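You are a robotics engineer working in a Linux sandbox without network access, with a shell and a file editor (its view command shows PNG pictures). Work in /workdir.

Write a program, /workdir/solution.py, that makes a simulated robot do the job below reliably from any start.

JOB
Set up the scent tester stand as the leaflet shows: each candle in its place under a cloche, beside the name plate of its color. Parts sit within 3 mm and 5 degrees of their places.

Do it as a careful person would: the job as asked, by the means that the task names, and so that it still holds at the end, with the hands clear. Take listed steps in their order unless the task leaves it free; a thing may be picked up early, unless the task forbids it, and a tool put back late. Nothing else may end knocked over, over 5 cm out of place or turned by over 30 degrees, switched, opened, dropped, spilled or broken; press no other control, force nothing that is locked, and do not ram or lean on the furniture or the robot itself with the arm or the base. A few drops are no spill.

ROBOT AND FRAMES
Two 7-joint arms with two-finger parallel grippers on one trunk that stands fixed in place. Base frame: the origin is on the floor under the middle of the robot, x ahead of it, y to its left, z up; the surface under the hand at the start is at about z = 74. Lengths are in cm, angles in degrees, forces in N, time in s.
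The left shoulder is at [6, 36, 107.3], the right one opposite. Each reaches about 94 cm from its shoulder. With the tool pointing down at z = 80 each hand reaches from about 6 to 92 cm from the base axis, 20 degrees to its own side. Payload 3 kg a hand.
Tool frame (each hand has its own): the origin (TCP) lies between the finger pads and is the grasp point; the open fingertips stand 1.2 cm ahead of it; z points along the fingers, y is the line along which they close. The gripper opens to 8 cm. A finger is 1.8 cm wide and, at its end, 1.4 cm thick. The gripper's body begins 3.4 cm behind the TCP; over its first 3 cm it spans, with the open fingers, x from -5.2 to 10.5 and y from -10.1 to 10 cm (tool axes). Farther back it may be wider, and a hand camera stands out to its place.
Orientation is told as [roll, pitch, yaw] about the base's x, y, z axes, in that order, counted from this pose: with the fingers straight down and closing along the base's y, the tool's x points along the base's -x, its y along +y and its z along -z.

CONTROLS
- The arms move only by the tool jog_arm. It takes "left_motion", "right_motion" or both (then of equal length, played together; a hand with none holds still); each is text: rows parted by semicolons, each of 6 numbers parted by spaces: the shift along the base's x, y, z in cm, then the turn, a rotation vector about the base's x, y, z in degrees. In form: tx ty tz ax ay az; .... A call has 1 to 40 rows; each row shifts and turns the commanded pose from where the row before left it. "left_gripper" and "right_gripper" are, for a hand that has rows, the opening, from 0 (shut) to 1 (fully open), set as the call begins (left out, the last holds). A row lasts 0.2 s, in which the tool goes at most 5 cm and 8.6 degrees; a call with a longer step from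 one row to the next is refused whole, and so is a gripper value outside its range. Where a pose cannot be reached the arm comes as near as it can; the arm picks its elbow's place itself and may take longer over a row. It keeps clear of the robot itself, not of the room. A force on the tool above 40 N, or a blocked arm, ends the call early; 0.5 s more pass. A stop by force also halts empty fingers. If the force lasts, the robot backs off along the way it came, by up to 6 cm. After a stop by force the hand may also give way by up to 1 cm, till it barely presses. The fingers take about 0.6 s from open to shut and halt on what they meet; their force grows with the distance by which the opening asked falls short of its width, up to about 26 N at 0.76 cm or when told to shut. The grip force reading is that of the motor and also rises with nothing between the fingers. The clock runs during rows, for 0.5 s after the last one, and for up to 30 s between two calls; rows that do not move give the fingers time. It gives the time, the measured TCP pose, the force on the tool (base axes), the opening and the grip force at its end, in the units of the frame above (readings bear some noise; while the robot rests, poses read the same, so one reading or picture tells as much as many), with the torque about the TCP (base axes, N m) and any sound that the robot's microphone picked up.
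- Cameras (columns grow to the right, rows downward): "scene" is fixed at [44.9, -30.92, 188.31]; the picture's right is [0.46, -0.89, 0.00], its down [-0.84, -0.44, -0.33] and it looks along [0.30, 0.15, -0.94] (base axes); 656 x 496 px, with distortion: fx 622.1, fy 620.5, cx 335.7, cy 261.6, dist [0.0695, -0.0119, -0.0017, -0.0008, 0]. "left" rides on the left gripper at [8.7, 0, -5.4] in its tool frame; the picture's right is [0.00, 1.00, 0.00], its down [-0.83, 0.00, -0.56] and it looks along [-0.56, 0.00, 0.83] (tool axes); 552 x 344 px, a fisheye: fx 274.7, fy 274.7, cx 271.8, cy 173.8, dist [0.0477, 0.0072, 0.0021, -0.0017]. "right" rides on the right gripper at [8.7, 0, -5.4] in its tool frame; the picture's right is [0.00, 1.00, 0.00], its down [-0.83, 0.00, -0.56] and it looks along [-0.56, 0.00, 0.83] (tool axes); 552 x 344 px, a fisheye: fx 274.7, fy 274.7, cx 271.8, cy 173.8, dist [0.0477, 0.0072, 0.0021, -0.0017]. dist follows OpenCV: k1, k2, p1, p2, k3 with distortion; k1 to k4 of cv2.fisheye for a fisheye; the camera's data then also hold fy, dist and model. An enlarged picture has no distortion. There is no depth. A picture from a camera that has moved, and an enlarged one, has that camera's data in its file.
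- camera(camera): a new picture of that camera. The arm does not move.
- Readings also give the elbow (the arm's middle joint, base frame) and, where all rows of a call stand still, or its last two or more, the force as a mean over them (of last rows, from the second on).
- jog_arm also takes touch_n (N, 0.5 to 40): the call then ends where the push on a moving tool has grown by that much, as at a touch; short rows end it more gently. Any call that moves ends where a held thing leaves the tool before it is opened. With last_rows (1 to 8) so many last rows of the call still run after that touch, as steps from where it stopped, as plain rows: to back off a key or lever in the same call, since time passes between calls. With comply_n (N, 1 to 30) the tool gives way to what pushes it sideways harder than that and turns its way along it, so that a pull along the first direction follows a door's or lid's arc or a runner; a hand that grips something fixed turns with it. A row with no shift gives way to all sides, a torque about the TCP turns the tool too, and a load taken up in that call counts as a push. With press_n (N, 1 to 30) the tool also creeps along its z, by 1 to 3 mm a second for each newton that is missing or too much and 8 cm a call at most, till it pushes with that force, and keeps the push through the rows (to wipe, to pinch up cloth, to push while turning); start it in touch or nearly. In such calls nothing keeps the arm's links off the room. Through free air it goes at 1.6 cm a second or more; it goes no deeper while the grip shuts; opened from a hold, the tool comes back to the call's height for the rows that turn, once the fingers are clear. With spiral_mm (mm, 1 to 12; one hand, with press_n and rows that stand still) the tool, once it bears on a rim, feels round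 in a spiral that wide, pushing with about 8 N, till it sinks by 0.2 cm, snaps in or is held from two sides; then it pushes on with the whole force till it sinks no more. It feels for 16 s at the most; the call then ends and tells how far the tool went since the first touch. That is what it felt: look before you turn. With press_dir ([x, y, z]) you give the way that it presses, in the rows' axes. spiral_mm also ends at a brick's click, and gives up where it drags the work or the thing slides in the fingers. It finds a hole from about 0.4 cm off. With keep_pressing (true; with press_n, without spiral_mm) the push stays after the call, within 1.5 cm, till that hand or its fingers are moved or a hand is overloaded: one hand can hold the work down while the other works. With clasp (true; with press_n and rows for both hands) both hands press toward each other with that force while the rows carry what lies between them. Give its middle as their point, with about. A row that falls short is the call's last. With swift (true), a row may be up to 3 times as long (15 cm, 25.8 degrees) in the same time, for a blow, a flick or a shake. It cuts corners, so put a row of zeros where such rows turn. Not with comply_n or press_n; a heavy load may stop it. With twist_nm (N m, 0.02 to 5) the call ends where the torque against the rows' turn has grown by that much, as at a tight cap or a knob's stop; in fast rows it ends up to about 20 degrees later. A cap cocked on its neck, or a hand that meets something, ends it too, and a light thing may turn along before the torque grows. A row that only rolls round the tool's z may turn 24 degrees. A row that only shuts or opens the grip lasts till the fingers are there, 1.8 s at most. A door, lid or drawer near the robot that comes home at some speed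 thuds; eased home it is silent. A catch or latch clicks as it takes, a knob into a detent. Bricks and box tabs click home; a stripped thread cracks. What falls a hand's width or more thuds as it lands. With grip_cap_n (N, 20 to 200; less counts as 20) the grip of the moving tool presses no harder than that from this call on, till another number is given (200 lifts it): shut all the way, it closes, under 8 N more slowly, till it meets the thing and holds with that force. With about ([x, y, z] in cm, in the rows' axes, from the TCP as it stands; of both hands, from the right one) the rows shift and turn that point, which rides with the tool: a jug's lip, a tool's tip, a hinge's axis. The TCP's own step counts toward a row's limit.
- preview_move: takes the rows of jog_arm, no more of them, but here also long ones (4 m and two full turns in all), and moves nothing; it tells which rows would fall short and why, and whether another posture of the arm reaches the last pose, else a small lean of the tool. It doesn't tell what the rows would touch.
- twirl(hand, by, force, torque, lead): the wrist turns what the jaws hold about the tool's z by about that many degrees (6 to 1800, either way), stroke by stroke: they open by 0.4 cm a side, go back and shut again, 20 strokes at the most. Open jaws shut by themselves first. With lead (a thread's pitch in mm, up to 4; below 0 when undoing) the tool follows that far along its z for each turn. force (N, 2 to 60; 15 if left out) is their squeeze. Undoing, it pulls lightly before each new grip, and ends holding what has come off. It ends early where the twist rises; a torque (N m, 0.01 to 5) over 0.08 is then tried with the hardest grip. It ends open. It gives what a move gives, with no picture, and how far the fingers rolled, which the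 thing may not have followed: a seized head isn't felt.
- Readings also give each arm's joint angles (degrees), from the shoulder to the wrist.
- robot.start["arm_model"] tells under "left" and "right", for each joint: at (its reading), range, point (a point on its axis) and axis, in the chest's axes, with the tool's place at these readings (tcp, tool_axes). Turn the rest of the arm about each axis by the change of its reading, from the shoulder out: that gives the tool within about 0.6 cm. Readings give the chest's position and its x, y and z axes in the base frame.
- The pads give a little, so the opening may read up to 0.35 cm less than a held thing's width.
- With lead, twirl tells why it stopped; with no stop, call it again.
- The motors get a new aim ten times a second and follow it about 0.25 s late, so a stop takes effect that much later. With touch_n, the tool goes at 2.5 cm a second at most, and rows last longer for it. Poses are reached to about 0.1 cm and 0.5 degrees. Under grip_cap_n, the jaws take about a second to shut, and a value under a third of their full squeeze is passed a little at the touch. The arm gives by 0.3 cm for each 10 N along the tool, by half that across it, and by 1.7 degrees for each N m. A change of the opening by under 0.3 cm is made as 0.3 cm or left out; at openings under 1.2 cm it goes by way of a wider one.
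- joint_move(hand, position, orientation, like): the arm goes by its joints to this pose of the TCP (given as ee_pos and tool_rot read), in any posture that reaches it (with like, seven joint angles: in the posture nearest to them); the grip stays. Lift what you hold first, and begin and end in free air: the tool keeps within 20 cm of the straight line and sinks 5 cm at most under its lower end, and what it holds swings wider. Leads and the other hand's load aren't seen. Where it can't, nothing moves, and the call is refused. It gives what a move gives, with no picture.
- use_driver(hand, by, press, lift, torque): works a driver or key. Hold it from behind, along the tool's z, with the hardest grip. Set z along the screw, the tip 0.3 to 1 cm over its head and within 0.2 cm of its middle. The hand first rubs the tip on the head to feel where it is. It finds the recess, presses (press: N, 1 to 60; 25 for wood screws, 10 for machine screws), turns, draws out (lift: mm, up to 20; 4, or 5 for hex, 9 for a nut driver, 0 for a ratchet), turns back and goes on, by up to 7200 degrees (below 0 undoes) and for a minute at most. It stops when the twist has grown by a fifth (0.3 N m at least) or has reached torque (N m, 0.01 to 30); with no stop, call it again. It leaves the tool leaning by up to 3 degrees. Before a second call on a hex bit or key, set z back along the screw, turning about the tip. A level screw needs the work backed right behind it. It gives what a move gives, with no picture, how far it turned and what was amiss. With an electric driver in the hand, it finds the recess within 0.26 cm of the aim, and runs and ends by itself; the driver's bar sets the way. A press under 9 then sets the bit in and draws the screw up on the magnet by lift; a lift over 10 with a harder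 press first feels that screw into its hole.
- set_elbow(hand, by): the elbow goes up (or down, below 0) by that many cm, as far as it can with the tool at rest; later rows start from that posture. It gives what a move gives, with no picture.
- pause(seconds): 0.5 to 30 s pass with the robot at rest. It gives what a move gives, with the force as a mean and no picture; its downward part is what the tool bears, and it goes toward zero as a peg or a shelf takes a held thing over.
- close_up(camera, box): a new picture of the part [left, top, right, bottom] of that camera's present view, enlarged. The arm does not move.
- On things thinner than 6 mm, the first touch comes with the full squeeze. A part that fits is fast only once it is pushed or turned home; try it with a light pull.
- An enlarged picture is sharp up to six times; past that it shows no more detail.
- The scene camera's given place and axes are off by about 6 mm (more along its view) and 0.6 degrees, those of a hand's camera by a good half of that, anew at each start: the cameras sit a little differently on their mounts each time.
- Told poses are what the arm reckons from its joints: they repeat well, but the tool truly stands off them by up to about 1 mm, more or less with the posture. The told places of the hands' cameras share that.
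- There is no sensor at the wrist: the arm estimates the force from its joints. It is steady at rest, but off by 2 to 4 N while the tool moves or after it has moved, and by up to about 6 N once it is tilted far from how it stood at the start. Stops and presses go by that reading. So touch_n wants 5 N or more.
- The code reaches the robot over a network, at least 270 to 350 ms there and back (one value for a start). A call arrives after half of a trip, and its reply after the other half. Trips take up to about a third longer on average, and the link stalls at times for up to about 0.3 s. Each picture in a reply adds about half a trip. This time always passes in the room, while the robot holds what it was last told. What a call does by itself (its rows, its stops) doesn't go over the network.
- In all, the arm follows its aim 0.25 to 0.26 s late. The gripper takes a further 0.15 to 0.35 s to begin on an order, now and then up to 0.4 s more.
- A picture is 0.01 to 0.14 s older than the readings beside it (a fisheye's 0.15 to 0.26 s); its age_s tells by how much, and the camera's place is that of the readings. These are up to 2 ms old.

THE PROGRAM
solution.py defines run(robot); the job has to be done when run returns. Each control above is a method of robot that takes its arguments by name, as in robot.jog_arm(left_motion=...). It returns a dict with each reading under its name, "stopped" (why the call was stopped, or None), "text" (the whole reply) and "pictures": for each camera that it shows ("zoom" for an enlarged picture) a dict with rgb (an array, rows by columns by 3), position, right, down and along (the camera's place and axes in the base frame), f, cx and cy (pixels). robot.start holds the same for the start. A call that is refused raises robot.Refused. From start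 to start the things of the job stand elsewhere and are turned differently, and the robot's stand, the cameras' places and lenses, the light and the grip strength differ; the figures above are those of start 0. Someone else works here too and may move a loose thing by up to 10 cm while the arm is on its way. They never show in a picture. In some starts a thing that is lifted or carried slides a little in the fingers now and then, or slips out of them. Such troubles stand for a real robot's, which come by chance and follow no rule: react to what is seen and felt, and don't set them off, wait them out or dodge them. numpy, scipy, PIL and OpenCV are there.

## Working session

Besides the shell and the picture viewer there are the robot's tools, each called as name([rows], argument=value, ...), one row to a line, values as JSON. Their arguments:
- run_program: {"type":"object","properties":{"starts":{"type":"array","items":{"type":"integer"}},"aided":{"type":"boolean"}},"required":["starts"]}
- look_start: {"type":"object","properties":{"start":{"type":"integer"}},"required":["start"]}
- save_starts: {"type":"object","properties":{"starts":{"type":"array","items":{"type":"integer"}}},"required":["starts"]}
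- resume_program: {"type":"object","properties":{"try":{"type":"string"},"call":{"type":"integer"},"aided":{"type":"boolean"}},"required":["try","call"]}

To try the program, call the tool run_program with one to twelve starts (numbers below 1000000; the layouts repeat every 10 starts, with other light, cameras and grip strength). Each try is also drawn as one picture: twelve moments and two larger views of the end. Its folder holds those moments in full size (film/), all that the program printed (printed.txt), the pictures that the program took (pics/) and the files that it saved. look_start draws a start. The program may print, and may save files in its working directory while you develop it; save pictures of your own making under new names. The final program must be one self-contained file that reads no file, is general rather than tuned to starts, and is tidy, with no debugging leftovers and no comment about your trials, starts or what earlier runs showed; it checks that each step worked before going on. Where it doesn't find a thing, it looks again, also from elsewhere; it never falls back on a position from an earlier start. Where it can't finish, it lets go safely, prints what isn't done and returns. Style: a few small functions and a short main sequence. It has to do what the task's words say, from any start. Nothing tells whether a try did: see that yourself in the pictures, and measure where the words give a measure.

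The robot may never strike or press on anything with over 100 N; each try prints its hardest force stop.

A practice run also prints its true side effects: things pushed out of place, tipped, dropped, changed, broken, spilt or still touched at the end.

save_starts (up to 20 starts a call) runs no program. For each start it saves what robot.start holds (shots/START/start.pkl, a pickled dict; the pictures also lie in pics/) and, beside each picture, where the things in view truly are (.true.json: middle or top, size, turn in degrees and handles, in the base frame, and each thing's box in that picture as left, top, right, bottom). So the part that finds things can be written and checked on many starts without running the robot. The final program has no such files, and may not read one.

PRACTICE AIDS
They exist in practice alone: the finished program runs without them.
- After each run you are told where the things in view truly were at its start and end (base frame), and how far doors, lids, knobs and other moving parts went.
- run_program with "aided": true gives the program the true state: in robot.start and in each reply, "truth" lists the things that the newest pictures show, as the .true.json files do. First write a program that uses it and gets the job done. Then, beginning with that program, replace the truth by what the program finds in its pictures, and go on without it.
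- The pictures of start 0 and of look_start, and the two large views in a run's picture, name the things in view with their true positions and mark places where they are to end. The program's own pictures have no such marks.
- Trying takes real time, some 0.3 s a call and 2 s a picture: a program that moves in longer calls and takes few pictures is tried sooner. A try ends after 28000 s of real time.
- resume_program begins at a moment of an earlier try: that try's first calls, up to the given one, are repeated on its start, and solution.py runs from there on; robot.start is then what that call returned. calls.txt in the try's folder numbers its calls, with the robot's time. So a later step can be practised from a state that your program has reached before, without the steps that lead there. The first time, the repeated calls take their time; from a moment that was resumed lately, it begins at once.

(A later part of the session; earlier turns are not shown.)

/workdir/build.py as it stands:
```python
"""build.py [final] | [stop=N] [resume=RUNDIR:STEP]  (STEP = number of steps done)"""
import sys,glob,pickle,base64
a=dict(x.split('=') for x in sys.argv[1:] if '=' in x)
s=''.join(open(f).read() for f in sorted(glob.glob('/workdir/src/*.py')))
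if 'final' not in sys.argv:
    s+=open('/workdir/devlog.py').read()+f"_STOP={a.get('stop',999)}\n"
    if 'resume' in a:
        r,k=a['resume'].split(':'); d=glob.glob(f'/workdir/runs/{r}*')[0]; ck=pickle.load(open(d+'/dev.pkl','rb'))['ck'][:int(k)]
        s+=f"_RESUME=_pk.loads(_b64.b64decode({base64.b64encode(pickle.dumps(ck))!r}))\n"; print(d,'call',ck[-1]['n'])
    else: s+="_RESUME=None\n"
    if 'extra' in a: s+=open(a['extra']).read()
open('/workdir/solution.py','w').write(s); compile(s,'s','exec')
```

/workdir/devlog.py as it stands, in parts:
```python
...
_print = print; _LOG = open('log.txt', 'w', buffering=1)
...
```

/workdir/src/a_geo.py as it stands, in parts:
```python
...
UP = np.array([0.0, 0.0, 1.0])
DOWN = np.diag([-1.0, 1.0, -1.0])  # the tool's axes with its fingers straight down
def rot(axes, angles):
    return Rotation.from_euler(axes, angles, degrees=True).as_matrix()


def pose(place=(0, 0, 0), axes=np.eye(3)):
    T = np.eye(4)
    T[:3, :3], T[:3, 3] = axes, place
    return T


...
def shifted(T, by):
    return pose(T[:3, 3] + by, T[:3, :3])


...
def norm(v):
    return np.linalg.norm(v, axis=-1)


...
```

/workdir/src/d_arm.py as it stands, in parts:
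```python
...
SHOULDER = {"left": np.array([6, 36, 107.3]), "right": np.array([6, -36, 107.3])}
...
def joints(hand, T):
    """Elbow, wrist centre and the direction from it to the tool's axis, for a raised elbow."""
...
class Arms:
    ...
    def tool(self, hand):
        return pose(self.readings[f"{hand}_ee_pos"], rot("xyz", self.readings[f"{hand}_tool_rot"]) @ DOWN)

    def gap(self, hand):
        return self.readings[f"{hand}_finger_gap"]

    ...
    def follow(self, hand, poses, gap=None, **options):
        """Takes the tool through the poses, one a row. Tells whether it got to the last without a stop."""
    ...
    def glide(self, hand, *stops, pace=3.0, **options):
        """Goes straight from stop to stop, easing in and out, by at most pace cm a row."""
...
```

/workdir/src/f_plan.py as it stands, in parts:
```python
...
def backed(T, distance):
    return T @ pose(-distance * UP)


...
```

```bash
cd /workdir
cat > exph.py <<'EOF'

def run(robot):
    A=Arms(robot); h='right'; tr=robot.start['truth']; tr=tr['things'] if isinstance(tr,dict) else tr
    y0=[t for t in tr if 'header' in t['name']][0]['centre'][1]
    rng=np.random.default_rng(int(robot.start['pictures']['scene']['rgb'].sum()))
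    roll,dz,push,cap,pace=18,rng.choice([2.0,2.5]),rng.choice([0,.25]),rng.choice([20,200]),rng.choice([.3,1.])
    for t in np.arange(15,45,.5):
        R=rot('y',-t)@rot('x',roll)@rot('z',-90)@DOWN; g=.6*np.cos(np.radians(t))+dz*np.sin(np.radians(t)); Y=rot('y',-t)
        corner=min([1.2*R[:,2]+s*.9*R[:,0] for s in(-1,1)],key=lambda c:c[2])
        T=pose(np.array([90.6+push,y0,79.2-dz])-corner+g/2*Y[:,0],R)
        if norm(joints(h,T)[1]-SHOULDER[h])<71.4: break
    _print('var',y0,t,roll,dz,push,cap,pace)
    def show(tag):
        r=robot.camera(camera=h); q=r['truth']; q=q['things'] if isinstance(q,dict) else q; q=[x for x in q if 'header' in x['name']]
        _print(tag,(A.tool(h)[:3,3]-T[:3,3]).round(2)[[0,2]],np.array(A.readings[h+'_contact_force'])[[0,2]],A.gap(h),A.readings[h+'_gripper_force'],q and (q[0]['centre'],q[0]['tilt'],round(float(2.3-((A.tool(h)[:3,3]+corner)-q[0]['centre'])@Y[:,2]),2)),(A.readings['stopped'] or '')[30:60])
    A.glide(h,shifted(backed(T,12),12*UP),backed(T,4),gap=g+.9,grip_cap_n=int(cap)); A.glide(h,T,pace=.5); A.follow(h,[A.tool(h)]*4,0); show('shut')
    P=A.tool(h); A.follow(h,[shifted(P,z*UP) for z in np.arange(pace,3.01,pace)]); show('up')
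EOF
python build.py extra=exph.py
```

```text
(no output)
```

run_program(starts=[101,102,105,106,1,2,5,6,12,111], aided=true)

```text
start 101: the program ran to its end; ended at 17 s after 6 calls; force stops 0; side effects: bar header is still touched; picture: runs/019_start101/film.png
truly, at the start (base frame, cm): walnut stand base middle [75.7, -10.0, 74.8], turned -89.0 degrees; stepped side middle [75.4, -44.3, 83.5], turned -90.0 degrees; stepped side middle [75.4, -50.7, 83.5], turned -90.0 degrees; tester tier middle [72.4, 25.2, 74.6], turned 2.0 degrees; tester tier middle [81.9, 43.3, 74.6], turned 32.0 degrees; header board middle [90.9, -9.0, 76.9], turned -90.0 degrees; purple tester candle middle [74.9, 17.1, 75.2], turned -79.0 degrees; glass cloche middle [59.2, -27.6, 77.2], turned 176.0 degrees; purple name plate middle [79.3, 10.5, 76.6], turned -90.0 degrees; green tester candle middle [69.0, 17.4, 75.2], turned -178.0 degrees; glass cloche middle [62.8, -35.5, 77.2], turned -49.0 degrees; green name plate middle [84.5, 10.5, 76.6], turned -90.0 degrees; yellow tester candle middle [71.1, 8.6, 75.2], turned -44.0 degrees; glass cloche middle [85.9, -30.6, 77.2], turned -108.0 degrees; yellow name plate middle [79.3, 17.1, 76.6], turned -90.0 degrees; pink tester candle middle [60.1, 7.6, 75.2], turned 98.0 degrees
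truly, at the end (base frame, cm): walnut stand base middle [75.7, -10.0, 74.8], turned -89.0 degrees; stepped side middle [75.4, -44.3, 83.5], turned -90.0 degrees; stepped side middle [75.4, -50.7, 83.5], turned -90.0 degrees; tester tier middle [72.4, 25.2, 74.6], turned 2.0 degrees; tester tier middle [81.9, 43.3, 74.6], turned 32.0 degrees; header board middle [92.5, -8.9, 79.0], turned -90.0 degrees; purple tester candle middle [74.9, 17.1, 75.2], turned -79.0 degrees; glass cloche middle [59.2, -27.6, 77.2], turned 176.0 degrees; purple name plate middle [79.3, 10.5, 76.6], turned -90.0 degrees; green tester candle middle [69.0, 17.4, 75.2], turned -178.0 degrees; glass cloche middle [62.8, -35.5, 77.2], turned -49.0 degrees; green name plate middle [84.5, 10.5, 76.6], turned -90.0 degrees; yellow tester candle middle [71.1, 8.6, 75.2], turned -44.0 degrees; glass cloche middle [85.9, -30.6, 77.2], turned -108.0 degrees; yellow name plate middle [79.3, 17.1, 76.6], turned -90.0 degrees; pink tester candle middle [60.1, 7.6, 75.2], turned 98.0 degrees
var -9.0 35.0 18 2.0 0.0 20 0.3
shut [-0.31 -0.05] [-8.9 -1.4] 1.32 22.3 ([90.7, -9.0, 76.9], 6, 1.86) 
up [-0.11  2.86] [-0.4 -4.2] 0.5 21.7 ([92.5, -8.9, 79.0], 39, 0.28)

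start 102: the program ran to its end; ended at 16 s after 6 calls; force stops 0; side effects: none; picture: runs/019_start102/film.png
truly, at the start (base frame, cm): walnut stand base middle [75.5, -9.4, 74.8], turned -85.0 degrees; stepped side middle [75.4, -44.3, 83.5], turned -90.0 degrees; stepped side middle [75.4, -50.7, 83.5], turned -90.0 degrees; tester tier middle [76.5, 25.4, 74.6], turned 3.0 degrees; tester tier middle [75.3, 40.9, 74.6], turned 29.0 degrees; header board middle [90.9, -9.0, 76.9], turned -90.0 degrees; purple tester candle middle [73.4, 15.4, 75.2], turned -103.0 degrees; glass cloche middle [59.0, -25.2, 77.2], turned 2.0 degrees; purple name plate middle [79.3, 10.5, 76.6], turned -90.0 degrees; green tester candle middle [62.7, 14.9, 75.2], turned -103.0 degrees; glass cloche middle [61.7, -37.4, 77.2], turned 156.0 degrees; green name plate middle [84.5, 10.5, 76.6], turned -90.0 degrees; yellow tester candle middle [72.1, 9.4, 75.2], turned 7.0 degrees; glass cloche middle [86.5, -28.9, 77.2], turned -87.0 degrees; yellow name plate middle [79.3, 17.1, 76.6], turned -90.0 degrees; pink tester candle middle [56.5, 7.8, 75.2], turned 91.0 degrees
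truly, at the end (base frame, cm): walnut stand base middle [75.5, -9.4, 74.8], turned -85.0 degrees; stepped side middle [75.4, -44.3, 83.5], turned -90.0 degrees; stepped side middle [75.4, -50.7, 83.5], turned -90.0 degrees; tester tier middle [76.5, 25.4, 74.6], turned 3.0 degrees; tester tier middle [75.3, 40.9, 74.6], turned 29.0 degrees; header board middle [90.9, -9.0, 76.9], turned -90.0 degrees; purple tester candle middle [73.4, 15.4, 75.2], turned -103.0 degrees; glass cloche middle [59.0, -25.2, 77.2], turned 2.0 degrees; purple name plate middle [79.3, 10.5, 76.6], turned -90.0 degrees; green tester candle middle [62.7, 14.9, 75.2], turned -103.0 degrees; glass cloche middle [61.7, -37.4, 77.2], turned 156.0 degrees; green name plate middle [84.5, 10.5, 76.6], turned -90.0 degrees; yellow tester candle middle [72.1, 9.4, 75.2], turned 7.0 degrees; glass cloche middle [86.5, -28.9, 77.2], turned -87.0 degrees; yellow name plate middle [79.3, 17.1, 76.6], turned -90.0 degrees; pink tester candle middle [56.5, 7.8, 75.2], turned 91.0 degrees
var -9.0 37.0 18 2.5 0.0 20 1.0
shut [-0.1   0.37] [-9.6  9.2] 1.56 17.2 ([90.9, -9.0, 76.9], 1, 1.93) 
up [0.06 3.08] [-0.4  1.9] 0.0 6.6 ([90.9, -9.0, 76.9], 0, -0.14)  the held thing left the tool;

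start 105: the program ran to its end; ended at 17 s after 6 calls; force stops 1, the hardest at 40 N; side effects: none; picture: runs/019_start105/film.png
truly, at the start (base frame, cm): walnut stand base middle [74.7, -9.0, 74.8], turned -90.0 degrees; stepped side middle [75.4, -44.3, 83.5], turned -90.0 degrees; stepped side middle [75.4, -50.7, 83.5], turned -90.0 degrees; tester tier middle [76.9, 25.6, 74.6], turned 4.0 degrees; tester tier middle [73.1, 40.1, 74.6], turned -171.0 degrees; header board middle [90.9, -9.0, 76.9], turned -90.0 degrees; purple tester candle middle [72.3, 16.6, 75.2], turned -81.0 degrees; glass cloche middle [64.0, -28.8, 77.2], turned -178.0 degrees; purple name plate middle [79.3, 10.5, 76.6], turned -90.0 degrees; green tester candle middle [61.5, 17.3, 75.2], turned -78.0 degrees; glass cloche middle [61.0, -41.0, 77.2], turned 119.0 degrees; green name plate middle [84.5, 10.5, 76.6], turned -90.0 degrees; yellow tester candle middle [70.9, 8.6, 75.2], turned -88.0 degrees; glass cloche middle [73.1, -28.0, 77.2], turned 40.0 degrees; yellow name plate middle [79.3, 17.1, 76.6], turned -90.0 degrees; pink tester candle middle [62.9, 10.2, 75.2], turned -36.0 degrees
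truly, at the end (base frame, cm): walnut stand base middle [74.7, -9.0, 74.8], turned -90.0 degrees; stepped side middle [75.4, -44.3, 83.5], turned -90.0 degrees; stepped side middle [75.4, -50.7, 83.5], turned -90.0 degrees; tester tier middle [76.9, 25.6, 74.6], turned 4.0 degrees; tester tier middle [73.1, 40.1, 74.6], turned -171.0 degrees; header board middle [90.9, -9.0, 76.9], turned -90.0 degrees; purple tester candle middle [72.3, 16.6, 75.2], turned -81.0 degrees; glass cloche middle [64.0, -28.8, 77.2], turned -178.0 degrees; purple name plate middle [79.3, 10.5, 76.6], turned -90.0 degrees; green tester candle middle [61.5, 17.3, 75.2], turned -78.0 degrees; glass cloche middle [61.0, -41.0, 77.2], turned 119.0 degrees; green name plate middle [84.5, 10.5, 76.6], turned -90.0 degrees; yellow tester candle middle [70.9, 8.6, 75.2], turned -88.0 degrees; glass cloche middle [73.1, -28.0, 77.2], turned 40.0 degrees; yellow name plate middle [79.3, 17.1, 76.6], turned -90.0 degrees; pink tester candle middle [62.9, 10.2, 75.2], turned -36.0 degrees
var -9.0 37.0 18 2.5 0.0 20 0.3
shut [-0.36  0.53] [-7.2  2.5] 1.33 17.9 ([90.7, -9.0, 76.9], 6, 1.76) 
up [-0.23  2.53] [-1.1 -1. ] 0.0 32.3 ([90.9, -9.0, 76.9], 0, 0.12)  the held thing left the tool;

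start 106: the program ran to its end; ended at 16 s after 6 calls; force stops 0; side effects: bar header is still touched; picture: runs/019_start106/film.png
truly, at the start (base frame, cm): walnut stand base middle [74.7, -9.0, 74.8], turned -90.0 degrees; stepped side middle [75.4, -44.3, 83.5], turned -90.0 degrees; stepped side middle [75.4, -50.7, 83.5], turned -90.0 degrees; tester tier middle [81.1, 28.5, 74.6], turned -2.0 degrees; tester tier middle [82.2, 44.5, 74.6], turned 153.0 degrees; header board middle [90.9, -9.0, 76.9], turned -90.0 degrees; purple tester candle middle [70.7, 17.4, 75.2], turned 72.0 degrees; glass cloche middle [59.1, -23.8, 77.2], turned -102.0 degrees; purple name plate middle [79.3, 10.5, 76.6], turned -90.0 degrees; green tester candle middle [61.3, 19.2, 75.2], turned -44.0 degrees; glass cloche middle [66.9, -35.4, 77.2], turned -83.0 degrees; green name plate middle [84.5, 10.5, 76.6], turned -90.0 degrees; yellow tester candle middle [65.4, 8.9, 75.2], turned 177.0 degrees; glass cloche middle [78.2, -27.5, 77.2], turned 176.0 degrees; yellow name plate middle [79.3, 17.1, 76.6], turned -90.0 degrees; pink tester candle middle [59.4, 1.1, 75.2], turned 32.0 degrees
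truly, at the end (base frame, cm): walnut stand base middle [74.7, -9.0, 74.8], turned -90.0 degrees; stepped side middle [75.4, -44.3, 83.5], turned -90.0 degrees; stepped side middle [75.4, -50.7, 83.5], turned -90.0 degrees; tester tier middle [81.1, 28.5, 74.6], turned -2.0 degrees; tester tier middle [82.2, 44.5, 74.6], turned 153.0 degrees; header board middle [92.1, -9.0, 79.6], turned -89.0 degrees; purple tester candle middle [70.7, 17.4, 75.2], turned 72.0 degrees; glass cloche middle [59.1, -23.8, 77.2], turned -102.0 degrees; purple name plate middle [79.3, 10.5, 76.6], turned -90.0 degrees; green tester candle middle [61.3, 19.2, 75.2], turned -44.0 degrees; glass cloche middle [66.9, -35.4, 77.2], turned -83.0 degrees; green name plate middle [84.5, 10.5, 76.6], turned -90.0 degrees; yellow tester candle middle [65.4, 8.9, 75.2], turned 177.0 degrees; glass cloche middle [78.2, -27.5, 77.2], turned 176.0 degrees; yellow name plate middle [79.3, 17.1, 76.6], turned -90.0 degrees; pink tester candle middle [59.4, 1.1, 75.2], turned 32.0 degrees
var -9.0 35.0 18 2.0 0.0 20 1.0
shut [-0.14  0.11] [-6.8  2.7] 1.35 20.7 ([90.8, -9.0, 76.9], 3, 1.77) 
up [-0.05  3.  ] [ 1.2 -2.7] 0.54 21.2 ([92.1, -9.0, 79.6], 37, 0.92)

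start 1: the program ran to its end; ended at 17 s after 6 calls; force stops 0; side effects: none; picture: runs/019_start1/film.png
truly, at the start (base frame, cm): walnut stand base middle [75.7, -10.0, 74.8], turned -89.0 degrees; stepped side middle [75.4, -44.3, 83.5], turned -90.0 degrees; stepped side middle [75.4, -50.7, 83.5], turned -90.0 degrees; tester tier middle [72.4, 25.2, 74.6], turned 2.0 degrees; tester tier middle [81.9, 43.3, 74.6], turned 32.0 degrees; header board middle [90.9, -9.0, 76.9], turned -90.0 degrees; purple tester candle middle [74.9, 17.1, 75.2], turned -79.0 degrees; glass cloche middle [59.2, -27.6, 77.2], turned 176.0 degrees; purple name plate middle [79.3, 10.5, 76.6], turned -90.0 degrees; green tester candle middle [69.0, 17.4, 75.2], turned -178.0 degrees; glass cloche middle [62.8, -35.5, 77.2], turned -49.0 degrees; green name plate middle [84.5, 10.5, 76.6], turned -90.0 degrees; yellow tester candle middle [71.1, 8.6, 75.2], turned -44.0 degrees; glass cloche middle [85.9, -30.6, 77.2], turned -108.0 degrees; yellow name plate middle [79.3, 17.1, 76.6], turned -90.0 degrees; pink tester candle middle [60.1, 7.6, 75.2], turned 98.0 degrees
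truly, at the end (base frame, cm): walnut stand base middle [75.7, -10.0, 74.8], turned -89.0 degrees; stepped side middle [75.4, -44.3, 83.5], turned -90.0 degrees; stepped side middle [75.4, -50.7, 83.5], turned -90.0 degrees; tester tier middle [72.4, 25.2, 74.6], turned 2.0 degrees; tester tier middle [81.9, 43.3, 74.6], turned 32.0 degrees; header board middle [90.8, -9.0, 76.9], turned -90.0 degrees; purple tester candle middle [74.9, 17.1, 75.2], turned -79.0 degrees; glass cloche middle [59.2, -27.6, 77.2], turned 176.0 degrees; purple name plate middle [79.3, 10.5, 76.6], turned -90.0 degrees; green tester candle middle [69.0, 17.4, 75.2], turned -178.0 degrees; glass cloche middle [62.8, -35.5, 77.2], turned -49.0 degrees; green name plate middle [84.5, 10.5, 76.6], turned -90.0 degrees; yellow tester candle middle [71.1, 8.6, 75.2], turned -44.0 degrees; glass cloche middle [85.9, -30.6, 77.2], turned -108.0 degrees; yellow name plate middle [79.3, 17.1, 76.6], turned -90.0 degrees; pink tester candle middle [60.1, 7.6, 75.2], turned 98.0 degrees
var -9.0 37.0 18 2.5 0.0 200 0.3
shut [-0.21  0.39] [-15.2  11. ] 1.43 36.1 ([90.9, -9.0, 76.9], 3, 1.84) 
up [-0.03  2.52] [-3.1  2.8] 0.0 27.8 ([90.8, -9.0, 76.9], 0, 0.31)  the held thing left the tool;

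start 2: the program ran to its end; ended at 16 s after 6 calls; force stops 1, the hardest at 40 N; side effects: bar header is still touched; picture: runs/019_start2/film.png
truly, at the start (base frame, cm): walnut stand base middle [75.5, -9.4, 74.8], turned -85.0 degrees; stepped side middle [75.4, -44.3, 83.5], turned -90.0 degrees; stepped side middle [75.4, -50.7, 83.5], turned -90.0 degrees; tester tier middle [76.5, 25.4, 74.6], turned 3.0 degrees; tester tier middle [75.3, 40.9, 74.6], turned 29.0 degrees; header board middle [90.9, -9.0, 76.9], turned -90.0 degrees; purple tester candle middle [73.4, 15.4, 75.2], turned -103.0 degrees; glass cloche middle [59.0, -25.2, 77.2], turned 2.0 degrees; purple name plate middle [79.3, 10.5, 76.6], turned -90.0 degrees; green tester candle middle [62.7, 14.9, 75.2], turned -103.0 degrees; glass cloche middle [61.7, -37.4, 77.2], turned 156.0 degrees; green name plate middle [84.5, 10.5, 76.6], turned -90.0 degrees; yellow tester candle middle [72.1, 9.4, 75.2], turned 7.0 degrees; glass cloche middle [86.5, -28.9, 77.2], turned -87.0 degrees; yellow name plate middle [79.3, 17.1, 76.6], turned -90.0 degrees; pink tester candle middle [56.5, 7.8, 75.2], turned 91.0 degrees
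truly, at the end (base frame, cm): walnut stand base middle [75.5, -9.4, 74.8], turned -85.0 degrees; stepped side middle [75.4, -44.3, 83.5], turned -90.0 degrees; stepped side middle [75.4, -50.7, 83.5], turned -90.0 degrees; tester tier middle [76.5, 25.4, 74.6], turned 3.0 degrees; tester tier middle [75.3, 40.9, 74.6], turned 29.0 degrees; header board middle [92.1, -8.9, 79.5], turned -88.0 degrees; purple tester candle middle [73.4, 15.4, 75.2], turned -103.0 degrees; glass cloche middle [59.0, -25.2, 77.2], turned 2.0 degrees; purple name plate middle [79.3, 10.5, 76.6], turned -90.0 degrees; green tester candle middle [62.7, 14.9, 75.2], turned -103.0 degrees; glass cloche middle [61.7, -37.4, 77.2], turned 156.0 degrees; green name plate middle [84.5, 10.5, 76.6], turned -90.0 degrees; yellow tester candle middle [72.1, 9.4, 75.2], turned 7.0 degrees; glass cloche middle [86.5, -28.9, 77.2], turned -87.0 degrees; yellow name plate middle [79.3, 17.1, 76.6], turned -90.0 degrees; pink tester candle middle [56.5, 7.8, 75.2], turned 91.0 degrees
var -9.0 37.0 18 2.5 0.0 20 1.0
shut [-0.47  0.47] [-8.7  1.9] 1.3 22.0 ([90.7, -9.0, 76.9], 6, 1.74) 
up [-0.3   3.39] [ 0.1 -3.3] 0.54 21.8 ([92.1, -8.9, 79.5], 39, 0.75)

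start 5: the program ran to its end; ended at 17 s after 6 calls; force stops 0; side effects: none; picture: runs/019_start5/film.png
truly, at the start (base frame, cm): walnut stand base middle [74.7, -9.0, 74.8], turned -90.0 degrees; stepped side middle [75.4, -44.3, 83.5], turned -90.0 degrees; stepped side middle [75.4, -50.7, 83.5], turned -90.0 degrees; tester tier middle [76.9, 25.6, 74.6], turned 4.0 degrees; tester tier middle [73.1, 40.1, 74.6], turned -171.0 degrees; header board middle [90.9, -9.0, 76.9], turned -90.0 degrees; purple tester candle middle [72.3, 16.6, 75.2], turned -81.0 degrees; glass cloche middle [64.0, -28.8, 77.2], turned -178.0 degrees; purple name plate middle [79.3, 10.5, 76.6], turned -90.0 degrees; green tester candle middle [61.5, 17.3, 75.2], turned -78.0 degrees; glass cloche middle [61.0, -41.0, 77.2], turned 119.0 degrees; green name plate middle [84.5, 10.5, 76.6], turned -90.0 degrees; yellow tester candle middle [70.9, 8.6, 75.2], turned -88.0 degrees; glass cloche middle [73.1, -28.0, 77.2], turned 40.0 degrees; yellow name plate middle [79.3, 17.1, 76.6], turned -90.0 degrees; pink tester candle middle [62.9, 10.2, 75.2], turned -36.0 degrees
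truly, at the end (base frame, cm): walnut stand base middle [74.7, -9.0, 74.8], turned -90.0 degrees; stepped side middle [75.4, -44.3, 83.5], turned -90.0 degrees; stepped side middle [75.4, -50.7, 83.5], turned -90.0 degrees; tester tier middle [76.9, 25.6, 74.6], turned 4.0 degrees; tester tier middle [73.1, 40.1, 74.6], turned -171.0 degrees; header board middle [95.3, -8.6, 74.3], turned -88.0 degrees; purple tester candle middle [72.3, 16.6, 75.2], turned -81.0 degrees; glass cloche middle [64.0, -28.8, 77.2], turned -178.0 degrees; purple name plate middle [79.3, 10.5, 76.6], turned -90.0 degrees; green tester candle middle [61.5, 17.3, 75.2], turned -78.0 degrees; glass cloche middle [61.0, -41.0, 77.2], turned 119.0 degrees; green name plate middle [84.5, 10.5, 76.6], turned -90.0 degrees; yellow tester candle middle [70.9, 8.6, 75.2], turned -88.0 degrees; glass cloche middle [73.1, -28.0, 77.2], turned 40.0 degrees; yellow name plate middle [79.3, 17.1, 76.6], turned -90.0 degrees; pink tester candle middle [62.9, 10.2, 75.2], turned -36.0 degrees
var -9.0 35.0 18 2.0 0.0 20 1.0
shut [-0.15  0.07] [-7.8  4.5] 1.36 17.8 ([90.8, -9.0, 76.9], 3, 1.8) 
up [-0.05  2.94] [0.2 1.5] 0.0 26.1 ([95.3, -8.6, 74.3], 90, -5.2)  the held thing left the tool;

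start 6: the program ran to its end; ended at 17 s after 6 calls; force stops 0; side effects: bar header is still touched; picture: runs/019_start6/film.png
truly, at the start (base frame, cm): walnut stand base middle [74.7, -9.0, 74.8], turned -90.0 degrees; stepped side middle [75.4, -44.3, 83.5], turned -90.0 degrees; stepped side middle [75.4, -50.7, 83.5], turned -90.0 degrees; tester tier middle [81.1, 28.5, 74.6], turned -2.0 degrees; tester tier middle [82.2, 44.6, 74.6], turned 153.0 degrees; header board middle [90.9, -9.0, 76.9], turned -90.0 degrees; purple tester candle middle [70.7, 17.4, 75.2], turned 72.0 degrees; glass cloche middle [59.1, -23.8, 77.2], turned -102.0 degrees; purple name plate middle [79.3, 10.5, 76.6], turned -90.0 degrees; green tester candle middle [61.3, 19.2, 75.2], turned -44.0 degrees; glass cloche middle [67.0, -35.4, 77.2], turned -83.0 degrees; green name plate middle [84.5, 10.5, 76.6], turned -90.0 degrees; yellow tester candle middle [65.4, 9.0, 75.2], turned 177.0 degrees; glass cloche middle [78.2, -27.5, 77.2], turned 176.0 degrees; yellow name plate middle [79.3, 17.1, 76.6], turned -90.0 degrees; pink tester candle middle [59.4, 1.1, 75.2], turned 32.0 degrees
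truly, at the end (base frame, cm): walnut stand base middle [74.7, -9.0, 74.8], turned -90.0 degrees; stepped side middle [75.4, -44.3, 83.5], turned -90.0 degrees; stepped side middle [75.4, -50.7, 83.5], turned -90.0 degrees; tester tier middle [81.1, 28.5, 74.6], turned -2.0 degrees; tester tier middle [82.2, 44.6, 74.6], turned 153.0 degrees; header board middle [91.0, -9.1, 76.9], turned -90.0 degrees; purple tester candle middle [70.7, 17.4, 75.2], turned 72.0 degrees; glass cloche middle [59.1, -23.8, 77.2], turned -102.0 degrees; purple name plate middle [79.3, 10.5, 76.6], turned -90.0 degrees; green tester candle middle [61.3, 19.2, 75.2], turned -44.0 degrees; glass cloche middle [67.0, -35.4, 77.2], turned -83.0 degrees; green name plate middle [84.5, 10.5, 76.6], turned -90.0 degrees; yellow tester candle middle [65.4, 9.0, 75.2], turned 177.0 degrees; glass cloche middle [78.2, -27.5, 77.2], turned 176.0 degrees; yellow name plate middle [79.3, 17.1, 76.6], turned -90.0 degrees; pink tester candle middle [59.4, 1.1, 75.2], turned 32.0 degrees
var -9.0 37.0 18 2.0 0.25 200 0.3
shut [-0.21  0.32] [-13.8   5. ] 1.32 24.8 ([91.0, -9.0, 76.9], 0, 1.59) 
up [0.05 2.12] [-1.1  1.1] 0.0 17.0 ([91.0, -9.1, 76.9], 2, 0.31)  the held thing left the tool;

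start 12: the program ran to its end; ended at 18 s after 7 calls; force stops 1, the hardest at 40 N; side effects: none; picture: runs/019_start12/film.png
truly, at the start (base frame, cm): walnut stand base middle [75.5, -9.4, 74.8], turned -85.0 degrees; stepped side middle [75.4, -44.3, 83.5], turned -90.0 degrees; stepped side middle [75.4, -50.7, 83.5], turned -90.0 degrees; tester tier middle [76.5, 25.4, 74.6], turned 3.0 degrees; tester tier middle [75.3, 40.9, 74.6], turned 29.0 degrees; header board middle [90.9, -9.0, 76.9], turned -90.0 degrees; purple tester candle middle [73.4, 15.4, 75.2], turned -103.0 degrees; glass cloche middle [59.0, -25.2, 77.2], turned 2.0 degrees; purple name plate middle [79.3, 10.5, 76.6], turned -90.0 degrees; green tester candle middle [62.7, 14.9, 75.2], turned -103.0 degrees; glass cloche middle [61.7, -37.4, 77.2], turned 156.0 degrees; green name plate middle [84.5, 10.5, 76.6], turned -90.0 degrees; yellow tester candle middle [72.1, 9.4, 75.2], turned 7.0 degrees; glass cloche middle [86.5, -28.9, 77.2], turned -87.0 degrees; yellow name plate middle [79.3, 17.1, 76.6], turned -90.0 degrees; pink tester candle middle [56.5, 7.8, 75.2], turned 91.0 degrees
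truly, at the end (base frame, cm): walnut stand base middle [75.5, -9.4, 74.8], turned -85.0 degrees; stepped side middle [75.4, -44.3, 83.5], turned -90.0 degrees; stepped side middle [75.4, -50.7, 83.5], turned -90.0 degrees; tester tier middle [76.5, 25.4, 74.6], turned 3.0 degrees; tester tier middle [75.3, 40.9, 74.6], turned 29.0 degrees; header board middle [90.9, -9.0, 76.9], turned -90.0 degrees; purple tester candle middle [73.4, 15.4, 75.2], turned -103.0 degrees; glass cloche middle [59.0, -25.2, 77.2], turned 2.0 degrees; purple name plate middle [79.3, 10.5, 76.6], turned -90.0 degrees; green tester candle middle [62.7, 14.9, 75.2], turned -103.0 degrees; glass cloche middle [61.7, -37.4, 77.2], turned 156.0 degrees; green name plate middle [84.5, 10.5, 76.6], turned -90.0 degrees; yellow tester candle middle [72.1, 9.4, 75.2], turned 7.0 degrees; glass cloche middle [86.5, -28.9, 77.2], turned -87.0 degrees; yellow name plate middle [79.3, 17.1, 76.6], turned -90.0 degrees; pink tester candle middle [56.5, 7.8, 75.2], turned 91.0 degrees
var -9.0 39.5 18 2.5 0.25 20 1.0
shut [-0.87  0.92] [-4.6  5.1] 1.12 20.1 ([90.7, -9.0, 76.9], 6, 1.29) 
up [-0.76  3.57] [0.4 0.7] 0.0 14.2 ([90.9, -9.0, 76.9], 0, -0.82)  the held thing left the tool;

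start 111: the program ran to its end; ended at 18 s after 6 calls; force stops 0; side effects: none; picture: runs/019_start111/film.png
truly, at the start (base frame, cm): walnut stand base middle [75.7, -10.0, 74.8], turned -89.0 degrees; stepped side middle [75.4, -44.3, 83.5], turned -90.0 degrees; stepped side middle [75.4, -50.7, 83.5], turned -90.0 degrees; tester tier middle [72.4, 25.2, 74.6], turned 2.0 degrees; tester tier middle [81.9, 43.3, 74.6], turned 32.0 degrees; header board middle [90.9, -9.0, 76.9], turned -90.0 degrees; purple tester candle middle [74.9, 17.1, 75.2], turned -79.0 degrees; glass cloche middle [59.2, -27.6, 77.2], turned 176.0 degrees; purple name plate middle [79.3, 10.5, 76.6], turned -90.0 degrees; green tester candle middle [69.0, 17.4, 75.2], turned -178.0 degrees; glass cloche middle [62.8, -35.5, 77.2], turned -49.0 degrees; green name plate middle [84.5, 10.5, 76.6], turned -90.0 degrees; yellow tester candle middle [71.1, 8.6, 75.2], turned -44.0 degrees; glass cloche middle [85.9, -30.6, 77.2], turned -108.0 degrees; yellow name plate middle [79.3, 17.1, 76.6], turned -90.0 degrees; pink tester candle middle [60.1, 7.6, 75.2], turned 98.0 degrees
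truly, at the end (base frame, cm): walnut stand base middle [75.7, -10.0, 74.8], turned -89.0 degrees; stepped side middle [75.4, -44.3, 83.5], turned -90.0 degrees; stepped side middle [75.4, -50.7, 83.5], turned -90.0 degrees; tester tier middle [72.4, 25.2, 74.6], turned 2.0 degrees; tester tier middle [81.9, 43.3, 74.6], turned 32.0 degrees; header board middle [90.9, -9.0, 76.9], turned -90.0 degrees; purple tester candle middle [74.9, 17.1, 75.2], turned -79.0 degrees; glass cloche middle [59.2, -27.6, 77.2], turned 176.0 degrees; purple name plate middle [79.3, 10.5, 76.6], turned -90.0 degrees; green tester candle middle [69.0, 17.4, 75.2], turned -178.0 degrees; glass cloche middle [62.8, -35.5, 77.2], turned -49.0 degrees; green name plate middle [84.5, 10.5, 76.6], turned -90.0 degrees; yellow tester candle middle [71.1, 8.6, 75.2], turned -44.0 degrees; glass cloche middle [85.9, -30.6, 77.2], turned -108.0 degrees; yellow name plate middle [79.3, 17.1, 76.6], turned -90.0 degrees; pink tester candle middle [60.1, 7.6, 75.2], turned 98.0 degrees
var -9.0 37.0 18 2.5 0.0 200 0.3
shut [-0.34  0.44] [-16.2  10.7] 1.32 43.2 ([90.7, -9.0, 76.9], 6, 1.85) 
up [-0.06  2.96] [-0.4  0. ] 0.0 30.4 ([90.9, -9.0, 76.9], 0, -0.12) : the held thing left the tool
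```

```bash
cd /workdir; ls; wc -l src/*.py *.py
```

```text
build.py
devlog.py
dv.py
exp.py
exph.py
fv.py
lg.sh
mk.sh
mo.py
mock.py
pics
runs
shots
solution.py
src
start0
t1.py
t2.py
t3.py
t4.py
t5.py
t6.py
t7.py
t8.py
tmp
vt.py
   218 src/a_geo.py
   118 src/b_fit.py
    92 src/c_search.py
   145 src/d_arm.py
   169 src/e_bench.py
    74 src/f_plan.py
   211 src/g_job.py
    12 build.py
   101 devlog.py
    67 dv.py
    29 exp.py
    17 exph.py
    29 fv.py
    28 mo.py
    57 mock.py
  1147 solution.py
    31 t1.py
    31 t2.py
    29 t3.py
    26 t4.py
     9 t5.py
    10 t6.py
    20 t7.py
     8 t8.py
    39 vt.py
  2717 total
```

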